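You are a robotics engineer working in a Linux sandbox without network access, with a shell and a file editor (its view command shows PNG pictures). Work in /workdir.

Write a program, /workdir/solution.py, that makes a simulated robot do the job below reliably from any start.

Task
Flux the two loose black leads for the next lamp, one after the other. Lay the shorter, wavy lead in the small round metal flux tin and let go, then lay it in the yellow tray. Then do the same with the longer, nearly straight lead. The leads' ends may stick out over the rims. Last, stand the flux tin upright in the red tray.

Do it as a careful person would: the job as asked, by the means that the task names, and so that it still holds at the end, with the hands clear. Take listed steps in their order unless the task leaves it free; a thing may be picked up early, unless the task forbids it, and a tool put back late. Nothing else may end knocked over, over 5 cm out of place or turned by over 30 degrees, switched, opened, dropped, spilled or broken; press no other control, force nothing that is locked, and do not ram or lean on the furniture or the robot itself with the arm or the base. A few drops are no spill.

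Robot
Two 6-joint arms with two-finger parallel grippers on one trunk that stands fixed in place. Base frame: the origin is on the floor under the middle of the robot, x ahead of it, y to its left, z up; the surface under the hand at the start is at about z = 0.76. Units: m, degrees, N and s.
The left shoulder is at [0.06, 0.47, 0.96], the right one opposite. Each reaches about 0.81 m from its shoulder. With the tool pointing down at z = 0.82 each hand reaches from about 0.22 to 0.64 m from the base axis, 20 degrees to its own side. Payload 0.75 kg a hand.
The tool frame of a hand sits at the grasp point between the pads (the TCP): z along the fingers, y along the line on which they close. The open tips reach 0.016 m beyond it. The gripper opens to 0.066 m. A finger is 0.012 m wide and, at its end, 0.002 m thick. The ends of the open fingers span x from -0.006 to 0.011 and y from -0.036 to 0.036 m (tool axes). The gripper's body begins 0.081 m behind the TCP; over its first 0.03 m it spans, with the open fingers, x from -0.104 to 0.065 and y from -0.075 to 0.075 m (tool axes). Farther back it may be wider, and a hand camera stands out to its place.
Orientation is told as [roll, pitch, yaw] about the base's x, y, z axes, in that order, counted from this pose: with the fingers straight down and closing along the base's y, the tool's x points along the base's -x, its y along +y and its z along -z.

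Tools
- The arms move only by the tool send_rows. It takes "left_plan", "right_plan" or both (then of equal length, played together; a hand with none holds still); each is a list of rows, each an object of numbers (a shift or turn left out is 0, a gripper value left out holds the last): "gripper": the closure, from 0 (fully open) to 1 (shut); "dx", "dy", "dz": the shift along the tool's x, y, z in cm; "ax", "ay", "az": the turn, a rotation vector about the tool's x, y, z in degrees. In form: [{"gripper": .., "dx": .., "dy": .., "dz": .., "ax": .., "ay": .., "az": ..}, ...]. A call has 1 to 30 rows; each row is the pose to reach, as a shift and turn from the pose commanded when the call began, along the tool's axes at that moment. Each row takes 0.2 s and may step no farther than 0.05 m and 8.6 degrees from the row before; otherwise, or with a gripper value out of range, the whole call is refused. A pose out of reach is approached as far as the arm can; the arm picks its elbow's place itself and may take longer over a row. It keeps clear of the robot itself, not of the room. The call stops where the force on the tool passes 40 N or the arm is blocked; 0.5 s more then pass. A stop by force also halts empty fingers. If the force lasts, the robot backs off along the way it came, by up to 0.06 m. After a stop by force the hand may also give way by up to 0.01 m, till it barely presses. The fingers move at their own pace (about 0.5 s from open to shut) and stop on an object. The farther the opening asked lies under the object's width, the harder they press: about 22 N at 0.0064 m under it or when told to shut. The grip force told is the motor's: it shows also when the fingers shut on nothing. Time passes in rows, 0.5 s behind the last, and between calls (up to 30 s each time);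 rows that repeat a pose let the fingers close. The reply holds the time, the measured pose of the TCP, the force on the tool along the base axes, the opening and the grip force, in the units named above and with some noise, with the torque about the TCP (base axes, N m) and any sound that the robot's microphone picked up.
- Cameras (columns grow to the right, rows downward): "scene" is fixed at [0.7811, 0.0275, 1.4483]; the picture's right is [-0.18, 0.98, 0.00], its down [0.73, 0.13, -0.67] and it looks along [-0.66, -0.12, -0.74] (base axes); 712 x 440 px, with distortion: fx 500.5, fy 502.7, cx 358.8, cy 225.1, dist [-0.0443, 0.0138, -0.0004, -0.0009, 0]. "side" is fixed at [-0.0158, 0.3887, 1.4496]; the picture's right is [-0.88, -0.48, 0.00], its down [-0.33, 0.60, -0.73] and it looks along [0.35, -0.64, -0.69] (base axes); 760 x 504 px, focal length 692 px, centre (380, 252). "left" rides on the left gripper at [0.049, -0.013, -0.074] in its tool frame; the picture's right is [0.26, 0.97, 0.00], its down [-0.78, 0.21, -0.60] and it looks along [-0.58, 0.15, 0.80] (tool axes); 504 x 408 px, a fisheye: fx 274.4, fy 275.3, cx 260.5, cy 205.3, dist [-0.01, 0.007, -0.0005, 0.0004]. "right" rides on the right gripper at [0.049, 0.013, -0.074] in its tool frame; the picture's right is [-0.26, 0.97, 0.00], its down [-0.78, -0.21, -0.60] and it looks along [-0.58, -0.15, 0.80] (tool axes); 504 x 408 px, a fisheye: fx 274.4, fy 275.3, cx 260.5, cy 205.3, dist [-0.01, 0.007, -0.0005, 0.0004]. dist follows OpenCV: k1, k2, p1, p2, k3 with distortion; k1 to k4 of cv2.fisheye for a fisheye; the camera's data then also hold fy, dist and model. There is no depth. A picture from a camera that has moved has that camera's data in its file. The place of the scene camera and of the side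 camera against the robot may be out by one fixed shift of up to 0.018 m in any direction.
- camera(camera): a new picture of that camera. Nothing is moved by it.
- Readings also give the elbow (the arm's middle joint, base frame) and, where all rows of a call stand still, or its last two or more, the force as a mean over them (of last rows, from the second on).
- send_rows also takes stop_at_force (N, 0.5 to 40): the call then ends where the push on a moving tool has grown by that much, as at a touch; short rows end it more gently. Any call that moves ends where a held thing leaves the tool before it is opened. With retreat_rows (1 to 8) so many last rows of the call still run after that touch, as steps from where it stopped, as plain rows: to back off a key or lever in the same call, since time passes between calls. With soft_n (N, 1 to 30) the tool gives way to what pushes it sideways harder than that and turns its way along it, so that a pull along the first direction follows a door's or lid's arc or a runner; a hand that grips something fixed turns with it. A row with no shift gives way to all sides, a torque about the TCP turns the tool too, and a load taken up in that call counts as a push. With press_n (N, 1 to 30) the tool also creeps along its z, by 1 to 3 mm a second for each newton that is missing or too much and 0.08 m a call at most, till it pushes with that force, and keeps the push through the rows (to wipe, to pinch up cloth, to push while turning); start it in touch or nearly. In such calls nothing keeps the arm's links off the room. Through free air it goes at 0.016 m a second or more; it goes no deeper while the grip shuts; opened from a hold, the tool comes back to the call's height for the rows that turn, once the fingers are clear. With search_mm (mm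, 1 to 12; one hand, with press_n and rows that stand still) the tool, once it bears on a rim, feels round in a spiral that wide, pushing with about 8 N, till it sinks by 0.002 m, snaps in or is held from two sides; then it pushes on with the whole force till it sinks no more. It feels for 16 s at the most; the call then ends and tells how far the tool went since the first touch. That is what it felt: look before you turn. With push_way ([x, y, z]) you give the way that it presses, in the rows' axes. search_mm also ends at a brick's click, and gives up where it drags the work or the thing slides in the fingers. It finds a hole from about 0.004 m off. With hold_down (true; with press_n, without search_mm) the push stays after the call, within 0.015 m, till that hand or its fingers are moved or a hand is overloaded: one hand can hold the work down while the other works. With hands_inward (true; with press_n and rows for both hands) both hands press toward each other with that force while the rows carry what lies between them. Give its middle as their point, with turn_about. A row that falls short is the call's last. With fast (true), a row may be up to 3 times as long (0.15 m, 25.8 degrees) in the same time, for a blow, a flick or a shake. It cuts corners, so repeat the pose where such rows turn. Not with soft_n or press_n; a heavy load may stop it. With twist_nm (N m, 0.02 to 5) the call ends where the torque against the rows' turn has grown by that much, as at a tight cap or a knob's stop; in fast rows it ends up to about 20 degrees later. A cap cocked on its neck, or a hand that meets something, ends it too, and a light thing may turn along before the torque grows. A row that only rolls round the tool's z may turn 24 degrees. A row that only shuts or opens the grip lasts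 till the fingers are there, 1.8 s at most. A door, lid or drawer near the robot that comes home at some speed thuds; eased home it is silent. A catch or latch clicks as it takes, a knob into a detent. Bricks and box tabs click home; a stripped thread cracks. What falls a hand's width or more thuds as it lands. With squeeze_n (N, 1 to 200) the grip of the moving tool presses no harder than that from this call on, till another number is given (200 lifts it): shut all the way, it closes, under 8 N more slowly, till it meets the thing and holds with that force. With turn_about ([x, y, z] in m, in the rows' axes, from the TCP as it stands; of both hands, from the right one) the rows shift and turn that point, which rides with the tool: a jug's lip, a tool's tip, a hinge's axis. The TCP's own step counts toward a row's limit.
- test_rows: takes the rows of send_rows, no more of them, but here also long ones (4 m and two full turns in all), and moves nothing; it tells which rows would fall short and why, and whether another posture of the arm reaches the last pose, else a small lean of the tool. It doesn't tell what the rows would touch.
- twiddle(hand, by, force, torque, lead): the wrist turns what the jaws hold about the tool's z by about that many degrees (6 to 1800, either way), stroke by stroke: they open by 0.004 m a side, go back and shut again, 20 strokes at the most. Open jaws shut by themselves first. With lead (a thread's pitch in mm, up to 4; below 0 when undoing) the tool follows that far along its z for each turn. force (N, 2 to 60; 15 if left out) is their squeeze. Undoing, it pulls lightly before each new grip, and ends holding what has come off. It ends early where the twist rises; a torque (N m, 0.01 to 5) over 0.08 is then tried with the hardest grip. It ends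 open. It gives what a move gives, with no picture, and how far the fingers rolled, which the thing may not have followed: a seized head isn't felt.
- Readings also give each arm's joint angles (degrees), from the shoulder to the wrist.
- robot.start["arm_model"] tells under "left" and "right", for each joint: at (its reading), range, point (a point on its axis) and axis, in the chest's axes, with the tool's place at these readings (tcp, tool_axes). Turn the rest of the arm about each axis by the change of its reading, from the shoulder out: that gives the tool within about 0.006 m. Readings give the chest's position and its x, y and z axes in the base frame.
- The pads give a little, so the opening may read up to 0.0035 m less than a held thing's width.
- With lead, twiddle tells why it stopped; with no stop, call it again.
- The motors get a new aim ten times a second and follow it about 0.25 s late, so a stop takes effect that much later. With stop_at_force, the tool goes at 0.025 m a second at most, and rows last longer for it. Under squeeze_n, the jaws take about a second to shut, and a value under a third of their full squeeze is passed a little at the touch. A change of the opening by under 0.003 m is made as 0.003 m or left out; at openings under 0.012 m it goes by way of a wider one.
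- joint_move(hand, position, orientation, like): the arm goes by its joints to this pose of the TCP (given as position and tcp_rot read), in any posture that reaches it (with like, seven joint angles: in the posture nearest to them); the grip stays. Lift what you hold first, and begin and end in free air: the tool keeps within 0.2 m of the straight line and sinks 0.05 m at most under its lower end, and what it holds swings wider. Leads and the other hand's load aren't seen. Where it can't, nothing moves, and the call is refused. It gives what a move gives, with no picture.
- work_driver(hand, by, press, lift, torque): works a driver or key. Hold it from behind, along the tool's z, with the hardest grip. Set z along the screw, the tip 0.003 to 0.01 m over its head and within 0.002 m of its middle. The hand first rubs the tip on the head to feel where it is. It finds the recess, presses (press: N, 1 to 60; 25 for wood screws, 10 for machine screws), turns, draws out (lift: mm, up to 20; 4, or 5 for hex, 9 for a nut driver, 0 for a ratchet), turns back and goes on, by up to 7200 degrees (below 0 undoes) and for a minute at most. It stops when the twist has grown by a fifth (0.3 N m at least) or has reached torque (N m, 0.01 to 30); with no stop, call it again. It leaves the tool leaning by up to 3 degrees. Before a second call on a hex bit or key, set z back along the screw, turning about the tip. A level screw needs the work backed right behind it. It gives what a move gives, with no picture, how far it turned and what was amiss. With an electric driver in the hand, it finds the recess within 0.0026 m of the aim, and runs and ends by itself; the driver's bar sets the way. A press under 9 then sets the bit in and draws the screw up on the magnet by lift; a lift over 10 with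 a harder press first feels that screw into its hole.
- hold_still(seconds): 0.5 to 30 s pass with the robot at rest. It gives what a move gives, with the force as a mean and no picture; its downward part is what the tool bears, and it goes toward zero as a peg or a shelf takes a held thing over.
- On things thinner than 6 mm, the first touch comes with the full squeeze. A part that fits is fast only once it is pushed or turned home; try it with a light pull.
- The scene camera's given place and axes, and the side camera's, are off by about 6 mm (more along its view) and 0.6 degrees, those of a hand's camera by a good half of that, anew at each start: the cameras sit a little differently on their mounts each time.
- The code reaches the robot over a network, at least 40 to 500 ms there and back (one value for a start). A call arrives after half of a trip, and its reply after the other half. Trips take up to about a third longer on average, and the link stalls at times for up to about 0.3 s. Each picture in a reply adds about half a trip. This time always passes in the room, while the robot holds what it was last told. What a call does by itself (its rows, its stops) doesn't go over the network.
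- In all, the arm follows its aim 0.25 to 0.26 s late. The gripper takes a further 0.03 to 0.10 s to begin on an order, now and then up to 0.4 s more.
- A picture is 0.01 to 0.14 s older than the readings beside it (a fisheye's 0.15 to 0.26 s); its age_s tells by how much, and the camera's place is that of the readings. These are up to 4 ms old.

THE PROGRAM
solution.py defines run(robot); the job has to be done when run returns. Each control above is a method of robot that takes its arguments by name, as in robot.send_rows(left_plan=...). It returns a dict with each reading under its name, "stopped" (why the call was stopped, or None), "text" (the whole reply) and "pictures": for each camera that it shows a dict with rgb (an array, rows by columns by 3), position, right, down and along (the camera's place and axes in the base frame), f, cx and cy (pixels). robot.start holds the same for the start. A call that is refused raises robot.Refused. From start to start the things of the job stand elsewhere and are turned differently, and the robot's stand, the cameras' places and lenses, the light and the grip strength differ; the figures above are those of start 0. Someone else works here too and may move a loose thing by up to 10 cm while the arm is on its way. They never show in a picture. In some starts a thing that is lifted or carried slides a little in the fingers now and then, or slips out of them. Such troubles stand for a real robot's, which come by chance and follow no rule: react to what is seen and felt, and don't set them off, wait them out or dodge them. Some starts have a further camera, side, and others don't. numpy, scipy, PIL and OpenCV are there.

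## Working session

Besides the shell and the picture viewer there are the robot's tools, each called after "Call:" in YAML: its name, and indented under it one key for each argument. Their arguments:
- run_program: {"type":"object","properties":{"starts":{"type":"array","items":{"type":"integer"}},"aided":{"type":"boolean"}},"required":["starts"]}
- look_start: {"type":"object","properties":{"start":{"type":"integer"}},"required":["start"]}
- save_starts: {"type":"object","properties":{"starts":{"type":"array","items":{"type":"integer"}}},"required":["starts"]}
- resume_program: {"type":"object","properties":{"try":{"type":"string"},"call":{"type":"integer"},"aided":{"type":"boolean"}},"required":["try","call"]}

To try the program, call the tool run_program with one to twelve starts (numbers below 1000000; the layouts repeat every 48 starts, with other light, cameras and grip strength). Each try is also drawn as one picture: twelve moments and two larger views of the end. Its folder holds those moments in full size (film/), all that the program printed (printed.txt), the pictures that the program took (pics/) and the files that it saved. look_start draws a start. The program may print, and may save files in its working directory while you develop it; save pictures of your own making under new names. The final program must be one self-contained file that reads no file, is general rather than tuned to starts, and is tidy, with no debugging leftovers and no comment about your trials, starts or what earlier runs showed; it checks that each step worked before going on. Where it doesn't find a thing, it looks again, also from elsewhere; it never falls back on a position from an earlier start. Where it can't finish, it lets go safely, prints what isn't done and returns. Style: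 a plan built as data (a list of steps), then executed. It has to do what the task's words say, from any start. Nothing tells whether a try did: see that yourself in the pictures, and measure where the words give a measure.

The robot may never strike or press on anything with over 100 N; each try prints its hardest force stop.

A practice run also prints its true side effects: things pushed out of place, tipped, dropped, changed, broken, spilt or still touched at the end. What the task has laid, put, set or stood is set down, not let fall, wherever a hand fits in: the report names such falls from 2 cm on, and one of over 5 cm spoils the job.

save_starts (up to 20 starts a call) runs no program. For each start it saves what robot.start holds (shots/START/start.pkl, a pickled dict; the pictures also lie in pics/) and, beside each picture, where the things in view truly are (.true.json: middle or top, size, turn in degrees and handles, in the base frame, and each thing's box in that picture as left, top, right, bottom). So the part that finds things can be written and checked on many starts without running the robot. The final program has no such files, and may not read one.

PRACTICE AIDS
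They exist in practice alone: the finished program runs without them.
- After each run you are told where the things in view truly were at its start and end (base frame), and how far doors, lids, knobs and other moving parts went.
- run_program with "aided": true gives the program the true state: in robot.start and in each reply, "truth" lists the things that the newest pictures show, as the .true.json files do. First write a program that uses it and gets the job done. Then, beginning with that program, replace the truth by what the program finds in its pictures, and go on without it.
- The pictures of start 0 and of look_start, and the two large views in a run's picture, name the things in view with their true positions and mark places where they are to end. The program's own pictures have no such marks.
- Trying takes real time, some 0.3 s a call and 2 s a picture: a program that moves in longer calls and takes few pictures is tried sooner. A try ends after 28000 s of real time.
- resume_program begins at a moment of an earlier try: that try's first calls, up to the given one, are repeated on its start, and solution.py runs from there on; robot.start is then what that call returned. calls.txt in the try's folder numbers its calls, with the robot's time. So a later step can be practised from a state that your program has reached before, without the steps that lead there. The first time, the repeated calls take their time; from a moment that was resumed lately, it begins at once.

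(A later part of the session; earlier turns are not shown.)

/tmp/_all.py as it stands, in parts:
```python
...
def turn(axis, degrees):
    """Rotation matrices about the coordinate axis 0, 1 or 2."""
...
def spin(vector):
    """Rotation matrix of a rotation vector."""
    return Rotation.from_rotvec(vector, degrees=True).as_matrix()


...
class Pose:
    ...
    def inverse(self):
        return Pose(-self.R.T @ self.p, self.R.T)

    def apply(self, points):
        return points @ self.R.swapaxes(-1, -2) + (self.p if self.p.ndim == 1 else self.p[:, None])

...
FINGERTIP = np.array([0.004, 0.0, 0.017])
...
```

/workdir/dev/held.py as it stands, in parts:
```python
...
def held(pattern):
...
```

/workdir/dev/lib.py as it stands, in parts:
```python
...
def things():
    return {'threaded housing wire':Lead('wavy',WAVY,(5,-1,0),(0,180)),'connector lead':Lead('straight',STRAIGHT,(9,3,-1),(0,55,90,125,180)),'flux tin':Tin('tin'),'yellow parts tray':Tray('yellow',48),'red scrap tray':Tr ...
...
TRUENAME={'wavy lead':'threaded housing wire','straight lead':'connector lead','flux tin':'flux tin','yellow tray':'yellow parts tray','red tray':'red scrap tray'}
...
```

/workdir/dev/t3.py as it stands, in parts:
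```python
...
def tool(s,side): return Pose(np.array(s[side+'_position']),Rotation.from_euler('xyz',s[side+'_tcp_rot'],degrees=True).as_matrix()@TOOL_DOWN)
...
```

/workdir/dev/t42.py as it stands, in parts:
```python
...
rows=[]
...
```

View /workdir/dev/m.png

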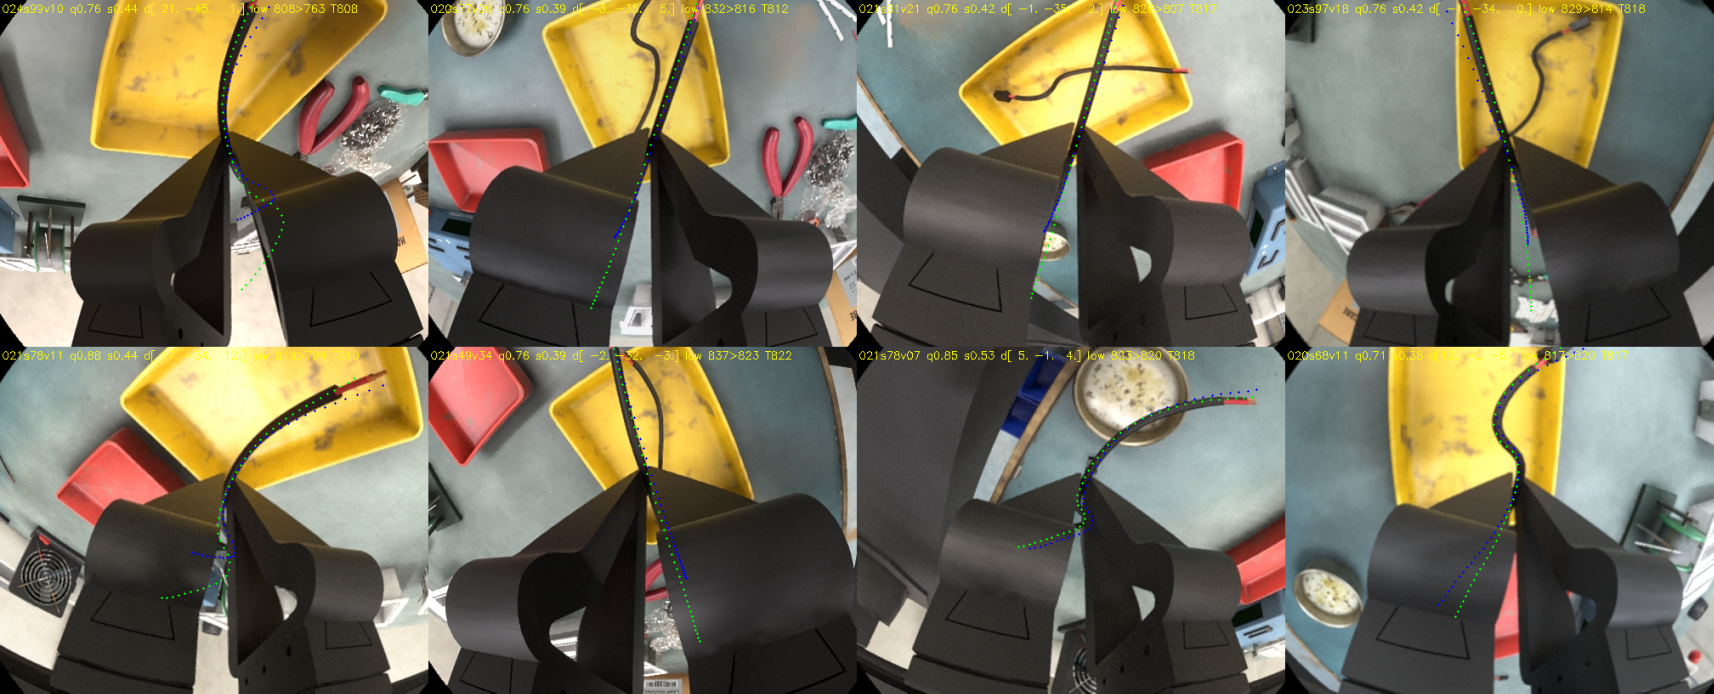

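```bash
cd /workdir/dev; cat > t48.py <<'EOF'
from held import *
T=things(); rows=[]
for pat in ('01[7-9]*','02[0-4]*'):
  for h in held(pat):
    th=T[TRUENAME[h['thing']]]; tool=h['tool']; pred=tool@h['hold']; t=h['truth']
    if t is None or t['centre'][2]<0.79: continue
    B=turn(2,14.5 if 'straight' in h['thing'] else 3.7); size=np.array(t['size'])
    loc=th.body@B; c=B@((loc.max(0)+loc.min(0))/2)
    ext=t['foot_top_z'][1]-t['foot_top_z'][0]
    ds=np.arange(-60,60.1,0.5); Rs=spin(ds[:,None]*tool.R[:,1])@pred.R
    e=abs((Rs@B)[:,2])@size
    d=ds[(abs(e-ext)+abs(ds)*0.00015).argmin()]; R=spin(d*tool.R[:,1])@pred.R
    low=t['centre'][2]+(((th.body-c)@R.T)[:,2]-th.radii).min()
    com=t['centre'][2]+((th.balance-c)@R.T)[2]
    off=tool.inverse().apply(pred.apply(th.balance))-FINGERTIP
    rows.append((h['thing'],h['target'],abs(off[0])*1000,d,low*1000,(pred.apply(th.body)[:,2]-th.radii).min()*1000,com*1000,pred.apply(th.balance)[2]*1000,h['tag']))
pickle.dump(rows,open('/tmp/rows48.pkl','wb'))
for name in ('wavy lead','straight lead'):
  for target in ('flux tin','yellow tray'):
    R=[r for r in rows if r[0]==name and r[1]==target]; A=np.array([r[2:8] for r in R])
    P=lambda x:np.percentile(x,[0,5,25,50,75,95,100]).round(0)
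    print(name,target,len(R)); print('   offset',P(A[:,0]),'|pitch|',P(abs(A[:,1]))); print('   low true',P(A[:,2]),'true-pred',P(A[:,2]-A[:,3])); print('   com true',P(A[:,4]),'true-pred',P(A[:,4]-A[:,5]))
    for r in sorted(R,key=lambda r:r[4]-r[5])[:5]: print('      ',r[8],np.round(r[2:8]))
EOF
python t48.py
```

```text
wavy lead flux tin 60
   offset [ 1.  2.  3.  5.  6. 14. 28.] |pitch| [ 0.  0.  0.  0.  1.  8. 10.]
   low true [806. 808. 811. 814. 816. 822. 828.] true-pred [-15. -10.  -5.  -4.  -2.   3.   6.]
   com true [810. 812. 814. 818. 820. 826. 831.] true-pred [-15. -10.  -6.  -4.  -2.   2.   6.]
       024s58v06 [ 27.   0. 816. 831. 819. 834.]
       019s58v06 [ 28.   0. 815. 829. 818. 833.]
       017s10v06 [ 28.   0. 815. 829. 818. 833.]
       018s53v07 [  4.   0. 810. 820. 814. 824.]
       024s101v07 [  4.   1. 810. 819. 813. 823.]
wavy lead yellow tray 60
   offset [ 0.  1.  4.  5.  9. 36. 45.] |pitch| [ 0.  2.  6.  8. 10. 13. 14.]
   low true [800. 804. 808. 813. 816. 822. 828.] true-pred [-26. -15.  -7.  -3.   1.   5.  13.]
   com true [810. 811. 818. 821. 824. 829. 834.] true-pred [-26. -18.  -7.  -4.  -3.   1.   9.]
       021s49v21 [ 45.   0. 809. 834. 822. 848.]
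       020s70v11 [ 41.  -8. 808. 830. 816. 838.]
       019s61v11 [ 42.   7. 812. 830. 819. 837.]
       021s80v10 [  6. -10. 803. 817. 810. 827.]
       020s69v10 [  5. -11. 805. 817. 811. 827.]
straight lead flux tin 59
   offset [ 0.  0.  0.  1.  8. 31. 36.] |pitch| [ 0.  1.  3.  5. 12. 21. 24.]
   low true [782. 805. 811. 818. 821. 827. 829.] true-pred [-56. -22. -17. -11.  -8.  -5.  -3.]
   com true [815. 823. 827. 828. 834. 845. 854.] true-pred [-26.  -8.  -6.  -5.  -3.  -2.   0.]
       020s71v15 [ 36.  18. 782. 838. 815. 841.]
       020s69v14 [  1. -15. 804. 828. 835. 838.]
       020s75v14 [  0. -12. 808. 830. 835. 840.]
       018s76v15 [  0. -12. 804. 826. 831. 837.]
       018s53v15 [  0. -12. 808. 830. 833. 838.]
straight lead yellow tray 60
   offset [ 0.  0.  4.  8. 12. 25. 57.] |pitch| [ 1.  1.  3.  5. 18. 26. 28.]
   low true [772. 796. 804. 812. 817. 821. 826.] true-pred [-42. -27. -18. -12.  -9.  -5.   2.]
   com true [785. 825. 833. 839. 843. 849. 854.] true-pred [-44. -17. -11.  -8.  -6.  -2.   2.]
       024s57v39 [ 44.   1. 772. 814. 785. 828.]
       017s1v19 [  0. -16. 803. 832. 834. 842.]
       017s12v23 [  8. -15. 796. 824. 827. 834.]
       018s53v20 [  8. -14. 796. 823. 827. 834.]
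       018s50v20 [ 12.  14. 796. 823. 827. 834.]
```

```bash
cd /workdir; ls; ls dev | head -100; wc -l src/*.py; cat src/f_job.py
```

```text
__pycache__
dev
pics
runs
shots
solution.py
src
start0
__pycache__
an1.py
arm0.py
audit.py
build.sh
cam.py
ed.py
exp.py
finger.pkl
fitfinger.py
fitfinger2.py
fitfinger3.py
held.py
kin.py
lead_s.pkl
lead_w.pkl
leadfit.py
leadview.py
lg.sh
lib.py
m.png
m2.png
mont.py
ms.png
mw.png
o.txt
o1.txt
o2.txt
resume.py
sinks.sh
stress.py
t1.py
t10.py
t11.py
t12.py
t13.py
t14.py
t15.py
t16.py
t17.py
t18.py
t19.py
t2.py
t20.py
t21.py
t22.py
t23.py
t24.py
t25.py
t26.py
t27.py
t28.py
t29.py
t3.py
t30.py
t31.py
t32.py
t33.py
t34.py
t35.py
t36.py
t37.py
t38.py
t39.py
t4.py
t40.py
t41.py
t42.py
t43.py
t44.py
t45.py
t46.py
t47.py
t48.py
t5.py
t6.py
t7.py
t8.py
t9.py
tincrops.py
vm.py
  103 src/a_head.py
  192 src/b_view.py
  482 src/c_things.py
  162 src/d_arm.py
  131 src/e_choose.py
  351 src/f_job.py
   88 src/z_debug.py
 1509 total


# ---------------------------------------------------------------- doing the job

@dataclass
class Step:
    thing: object
    target: object

    def __str__(self):
        return f"the {self.thing.name} into the {self.target.name}"


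class Job:
    ATTEMPTS = 8
    EMPTY, FIRM, THICKEST = 0.0002, 0.0012, 0.009
    LEEWAY, WIDE_LEEWAY = 0.12, 0.3
    CARRY_HEIGHT, FREE_HEIGHT = BENCH + 0.036, BENCH + 0.065
    SEARCH_POINTS = [(0.3, -0.02), (0.3, -0.18), (0.3, -0.32), (0.45, -0.28), (0.46, -0.12), (0.46, 0.05), (0.44, 0.2),
                     (0.3, 0.16)]

    def __init__(self, robot, leads, containers):
        self.robot, self.leads, self.containers = robot, leads, containers
        self.troubles = (Failed, robot.Refused)
        self.arms = [Arm(robot, side) for side in ("left", "right")]
        self.arm, self.load, self.hold = None, None, None
        self.in_doubt = list(containers)
        pictures = robot.start["pictures"]
        self.fixed_cameras = [name for name in ("scene", "side") if name in pictures]
        views = [View(pictures[name]) for name in self.fixed_cameras]
        views += [arm.view_of(pictures[arm.side]) for arm in self.arms]
        for thing in containers + leads:
            thing.pose = next(iter(self.sight(thing, views)), None)

    def obstacles(self, thing=None):
        return [container for container in self.containers if container is not thing and container.pose is not None]

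    def other_leads(self, thing):
        return [lead for lead in self.leads if lead is not thing and lead.pose is not None]

    def engage(self, arm):
        if arm is not self.arm:
            for other in self.arms:
                if other is not arm:
                    other.park()
            self.arm = arm

    def clear_hands(self):
        for arm in self.arms:
            arm.park()
        self.arm = None

    def cleared(self, way):
        """Poses shifted off the base plate and raised, till the hand and its load pass over everything."""
        outline, height = fingers(Arm.OPEN), self.FREE_HEIGHT
        if self.load is not None:
            body = self.hold.apply(self.load.body)
            drooping = body + np.outer(length(body - FINGERTIP), [0, 0, self.load.DROOP])
            outline, height = np.vstack([fingers(0.0), drooping]), self.CARRY_HEIGHT
        leads, shifts = self.other_leads(self.load), []
        for pose in way:
            x, _, z = pose.apply(outline).min(0)
            shift = np.array([max(PLATE_EDGE + 0.016 - x, 0), 0, 0])
            over = rise_needed(pose.apply(np.vstack([outline, HAND_BODY])) + shift, leads, 0.015) + 0.01
            shifts.append(shift + max(height - z, over, 0) * UP)
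        return [pose.shifted(np.max(shifts[max(i - 1, 0):i + 2], 0)) for i, pose in enumerate(way)]

    def across(self, *goals):
        return self.cleared([self.arm.pose] + self.arm.route(goals, stride=0.9))

    @staticmethod
    def inland(pose):
        """A pose drawn in from the bench's front edge, so that a load which slips stays on the bench."""
        return pose.shifted([np.clip(0.33 - pose.p[0], 0, 0.04), 0, 0])

    def travel(self, goal, opening=Arm.OPEN):
        """Takes the empty hand up, across and down."""
        self.arm.move(*self.across(goal), goal, opening=opening)

    # ---- finding

    def overview(self):
        return [View(self.robot.camera(camera=name)["pictures"][name]) for name in self.fixed_cameras]

    @staticmethod
    def sight(thing, views, leeway=0.17):
        """Rough poses of a thing, the likeliest first. Places on which cameras agree count most."""
        sightings = [thing.find(view, WORK_AREA) for view in views]
        sightings = sorted((s for s in sightings if s.quality > thing.GOOD - leeway and s.seen > 0.25
                            and FarCorners.walls(s.pose.p)[0] > 0), key=Sighting.worth, reverse=True)
        places = []
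        while sightings:
            same = [s for s in sightings if length(s.pose.p - sightings[0].pose.p) < 0.06]
            sightings = [s for s in sightings if length(s.pose.p - same[0].pose.p) >= 0.06]
            weights = [s.worth() ** 4 for s in same]
            places.append((sum(weights), Pose(np.average([s.pose.p for s in same], 0, weights), same[0].pose.R)))
        return [pose for _, pose in sorted(places, key=lambda place: -place[0])]

    def likely_places(self, thing):
        """Where the fixed cameras see a thing, then where a search with the hands does."""
        self.clear_hands()
        yield from self.sight(thing, self.overview())
        for x, y in self.SEARCH_POINTS:
            self.travel(self.viewpoint(self.arms, np.array([x, y, BENCH]), np.arange(0, 360, 15), 0.14))
            yield from self.sight(thing, [self.arm.look()])

    def viewpoint(self, arms, point, yaws, height):
        """Engages the arm that sees a point best, and gives the pose from which it does."""
        choice = min((best_viewpoint(arm, point, yaws, height) for arm in arms),
                     key=lambda choice: choice.cost + 5 * (choice.arm is not self.arm))
        self.engage(choice.arm)
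        return choice.tool

    def close_look(self, thing):
        """The hand's view of a thing, put right in height where the tin's size tells, and the error in that height."""
        view = self.arm.look()
        rise = sum(container.seeming_rise(view, thing.pose.p) for container in self.obstacles())
        view.eye -= rise * UP
        return view, rise

    def glance(self, view):
        """Takes the poses of the containers that a hand's view shows well, and from close by."""
        for container in self.obstacles(self.load):
            sighting = container.find(view, box_around(container.pose.p, 0.12))
            stayed = length(sighting.pose.p - container.pose.p) < 0.03
            close = length((sighting.pose.p - view.eye)[:2]) < 0.2
            if close and sighting.quality > container.GOOD + (0 if stayed else 0.15) and sighting.seen > 0.45:
                container.pose = sighting.pose

    def look_past_load(self):
        view = self.arm.look()
        if self.load.STANDS:
            view.hide(self.load.pose.apply(self.load.body))
        self.glance(view)
        return view

    def inspect(self, thing, arms, leeway):
        """Measures a thing from close by, if need be from two sides; tells whether it was near its supposed place."""
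        other_side = None
        for _ in range(4):
            supposed = thing.pose
            tool = self.viewpoint(arms, supposed.p, thing.view_yaws() if other_side is None else other_side, 0.07)
            views = []
            for sidestep in (SIDESTEP, -SIDESTEP) if thing.STEREO else (0,):
                self.travel(tool.shifted(sidestep * tool.R[:, 1]))
                views.insert(0, self.close_look(thing)[0])
            self.glance(views[0])
            sighting = thing.examine(views, self.obstacles(thing))
            if sighting.quality > thing.GOOD - leeway and sighting.seen > 0.3:
                thing.pose = sighting.pose
                if sighting.seen > 0.6 and length(thing.pose.p - supposed.p) < 0.04:
                    return True
            elif sighting.quality > thing.GOOD - self.WIDE_LEEWAY and other_side is None:
                other_side = heading(tool.R[:, 1]) + np.array([70, 90, 110])
            else:
                break
        return False

    def locate(self, thing):
        """Has a hand measure a thing, wherever it is; a search that finds nothing is made once more."""
        if thing.pose is not None and self.inspect(thing, self.arms, self.LEEWAY):
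            return
        for leeway in (0.0, self.LEEWAY):
            for thing.pose in self.likely_places(thing):
                if self.inspect(thing, self.arms, leeway):
                    return
        thing.pose = None
        raise Lost(f"the {thing.name} is nowhere to be seen")

    def free_spot(self, thing, near):
        """The roomiest place in the middle of the bench, close to a point."""
        x, y = combinations(np.arange(0.29, 0.46, 0.01), np.arange(-0.25, 0.16, 0.01))
        points = np.c_[x, y, np.full_like(x, BENCH)]
        room = np.min([np.full_like(x, 0.05)] + [obstacle.walls(points)[0] for obstacle in self.obstacles(thing)], 0)
        return FreeSpot(Pose(points[(room - 0.15 * length(points - near)).argmax()], np.eye(3)))

    # ---- handling

    @staticmethod
    def moved_along(tool, before, after):
        """A pose of the tool, moved on the level as a thing has been."""
        rotation = turn(2, wrap(heading(after.R[:, 0]) - heading(before.R[:, 0]), 180))
        return Pose(before.p + (after.p - before.p) * [1, 1, 0] + rotation @ (tool.p - before.p), rotation @ tool.R)

    def choose_grip(self, thing, target):
        """A grip, as measured by the hand that is to make it."""
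        grip = best_grip(self.arms, thing, target, self.obstacles(thing), self.other_leads(thing))
        if grip.arm not in (None, self.arm):
            if not self.inspect(thing, [grip.arm], self.LEEWAY):
                raise Failed(f"the {thing.name} isn't where it was")
            grip = best_grip([grip.arm], thing, target, self.obstacles(thing), self.other_leads(thing))
        return grip

    def take(self, thing, grip):
        arm, before = self.arm, thing.pose
        above = grip.tool.raised(0.04)
        roomy = rise_needed(above.apply(fingers(Arm.OPEN)), self.obstacles(), 0.015) < -FAR
        self.travel(above, Arm.OPEN if roomy else grip.opening)
        view, rise = self.close_look(thing)
        sighting = thing.follow(view)
        if sighting.quality < thing.GOOD - self.WIDE_LEEWAY or length(sighting.pose.p - before.p) > 0.02:
            raise Failed(f"the {thing.name} isn't where it was")
        thing.pose = sighting.pose
        tool = self.moved_along(grip.tool, before, thing.pose).raised(rise)
        arm.grip(grip.opening)
        arm.move(tool.raised(0.02))
        arm.move(tool.raised(0.01))
        if arm.sink(arm.pose.p[2] - tool.p[2] + 0.012 * grip.grounded) and grip.grounded:
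            arm.grip(AJAR)
            arm.ease()
            arm.sink(0.006)
        arm.grip(0.0)
        self.load, self.hold = thing, grip.tool.inverse() @ before
        if not self.FIRM < arm.width < self.THICKEST:
            thing.note_miss(self.hold.inverse().apply(FINGERTIP), too_shallow=arm.width <= self.EMPTY)
        self.check_load(self.FIRM)
        thing.note_lift()
        self.carry(arm.pose)

    def check_load(self, least_width=EMPTY):
        thing = self.load
        thing.pose = self.arm.pose @ self.hold
        if not least_width < self.arm.width < self.THICKEST:
            self.load = None
            raise Failed(f"the {thing.name} isn't in the fingers")

    def carry(self, *goals):
        """Carries the load low over everything, till it hangs over the last of the goals."""
        self.arm.move(*self.across(*goals))
        self.check_load()

    def choose_release(self, target):
        release = best_release(self.arm, self.load, self.hold, target, self.obstacles(self.load))
        if release.cost >= IMPOSSIBLE:
            raise Failed(f"the {self.arm.side} hand can't reach where the {self.load.name} has to go")
        return release

    def deliver(self, target):
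        """Takes the load to its target, which is measured once more on arrival, and lays it in."""
        for tolerance in (0.015, 0.02, 0.025, 0.03):
            release, before = self.choose_release(target), target.pose
            lookout = release.tool.shifted(-0.03 * release.tool.R[:, 0] * [1, 1, 0])
            self.carry(self.inland(self.arm.pose), self.inland(lookout))
            sighting = target.follow(self.look_past_load())
            if sighting.quality < target.GOOD or sighting.seen < 0.3:
                target.pose = next(iter(self.sight(target, self.overview(), 0.0)), target.pose)
                continue
            target.pose = sighting.pose
            if length(target.pose.p - before.p) < tolerance:
                release.tool = self.moved_along(release.tool, before, target.pose)
                return self.lay_down(release)
        raise Failed(f"the {target.name} isn't where it was")

    def lay_down(self, release):
        arm = self.arm
        self.carry(release.tool)
        arm.move(release.tool.raised(0.009))
        arm.sink(arm.pose.p[2] - release.tool.p[2] + (0.012 if release.grounded else -0.001))
        self.check_load()
        self.load.lifted = False
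        self.load = None
        self.withdraw(release.opening)

    def withdraw(self, opening):
        self.arm.grip(opening)
        back = self.arm.pose.shifted(-0.02 * self.arm.pose.R[:, 2])
        self.arm.move(back, back.raised(max(0.0, self.FREE_HEIGHT + 0.03 - back.p[2])))

    def transfer(self, thing, target):
        """Takes a thing to its target, or, where no hand reaches both, to a place between them."""
        grip = self.choose_grip(thing, target)
        if grip.arm is not None:
            self.take(thing, grip)
            return self.deliver(target)
        spot = self.free_spot(thing, (thing.pose.p + target.pose.p) / 2)
        grip = self.choose_grip(thing, spot)
        if grip.arm is None:
            raise Failed(f"no hand reaches the {thing.name}")
        self.take(thing, grip)
        self.lay_down(self.choose_release(spot))

    def set_down(self):
        if self.load is not None:
            self.check_load()
            self.look_past_load()
            self.lay_down(self.choose_release(self.free_spot(self.load, self.arm.pose.p)))

    def draw_back(self):
        self.load = None
        if self.arm is not None and self.arm.pose.p[2] < self.FREE_HEIGHT + 0.02:
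            self.withdraw(max(self.arm.width, NARROW))

    def attempt(self, *actions):
        """Does each of the actions as far as it goes."""
        for action in actions:
            try:
                action()
            except self.troubles as trouble:
                print(f"While letting go: {trouble}.")

    def perform(self, step):
        """Goes on till the thing is seen to lie in its target, and tells whether that came about.

        What has merely fallen into its target is taken up again and set down.
        """
        thing, target = step.thing, step.target
        for attempt in range(self.ATTEMPTS + 1):
            try:
                while self.in_doubt:
                    self.locate(self.in_doubt.pop(0))
                self.locate(thing)
                if thing.lies_in(target) and (not thing.lifted or attempt > self.ATTEMPTS // 2):
                    return True
                if attempt < self.ATTEMPTS:
                    self.transfer(thing, target)
            except self.troubles as trouble:
                print(f"Taking {step}: {trouble}.")
                self.in_doubt = list(self.containers)
                self.attempt(self.set_down, self.draw_back)
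                if isinstance(trouble, Lost):
                    break
        return False


def run(robot):
    wavy = Lead("wavy lead", [
        [-70.3, 1.0, 2.9], [-59.1, -3.4, 0.8], [-46.6, -8.2, -0.9], [-29.9, -12.7, -1.2], [-15.7, -13.4, -1.0],
        [-1.8, -10.7, 0.2], [11.9, -4.8, 1.4], [19.7, 1.9, 0.8], [22.9, 9.6, -0.8], [28.4, 15.1, -1.4],
        [40.5, 14.5, -1.3], [51.1, 9.9, 1.2], [57.4, 6.8, 3.1], [67.6, 1.0, 5.0]],
        balance_mm=(5, -1, 0), resting_rolls=(0, 180))
    straight = Lead("straight lead", [
        [-89.5, -4.1, -0.6], [-66.9, -1.1, -0.8], [-37.2, 2.3, -1.0], [-11.4, 3.7, -1.1], [14.2, 3.7, -1.2],
        [40.6, 2.1, -1.1], [63.2, -0.6, -0.3], [73.3, -1.9, 0.3], [89.5, -4.1, 1.1]],
        balance_mm=(9, 3, -1), resting_rolls=(0, 55, 90, 125, 180))
    tin, yellow_tray, red_tray = Tin("flux tin"), Tray("yellow tray", hue=48), Tray("red tray", hue=2)
    plan = [
        Step(wavy, tin),
        Step(wavy, yellow_tray),
        Step(straight, tin),
        Step(straight, yellow_tray),
        Step(tin, red_tray),
    ]
    job = Job(robot, [wavy, straight], [tin, yellow_tray, red_tray])
    undone = list(plan)
    while undone and job.perform(undone[0]):
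        undone.pop(0)
    if not undone:
        lasting = list({step.thing: step for step in plan}.values())[:-1]
        undone = [step for step in lasting if not job.perform(step)]
    job.attempt(*(arm.park for arm in job.arms))
    print("Not done: " + "; ".join(map(str, undone)) + "." if undone else "All done.")
```

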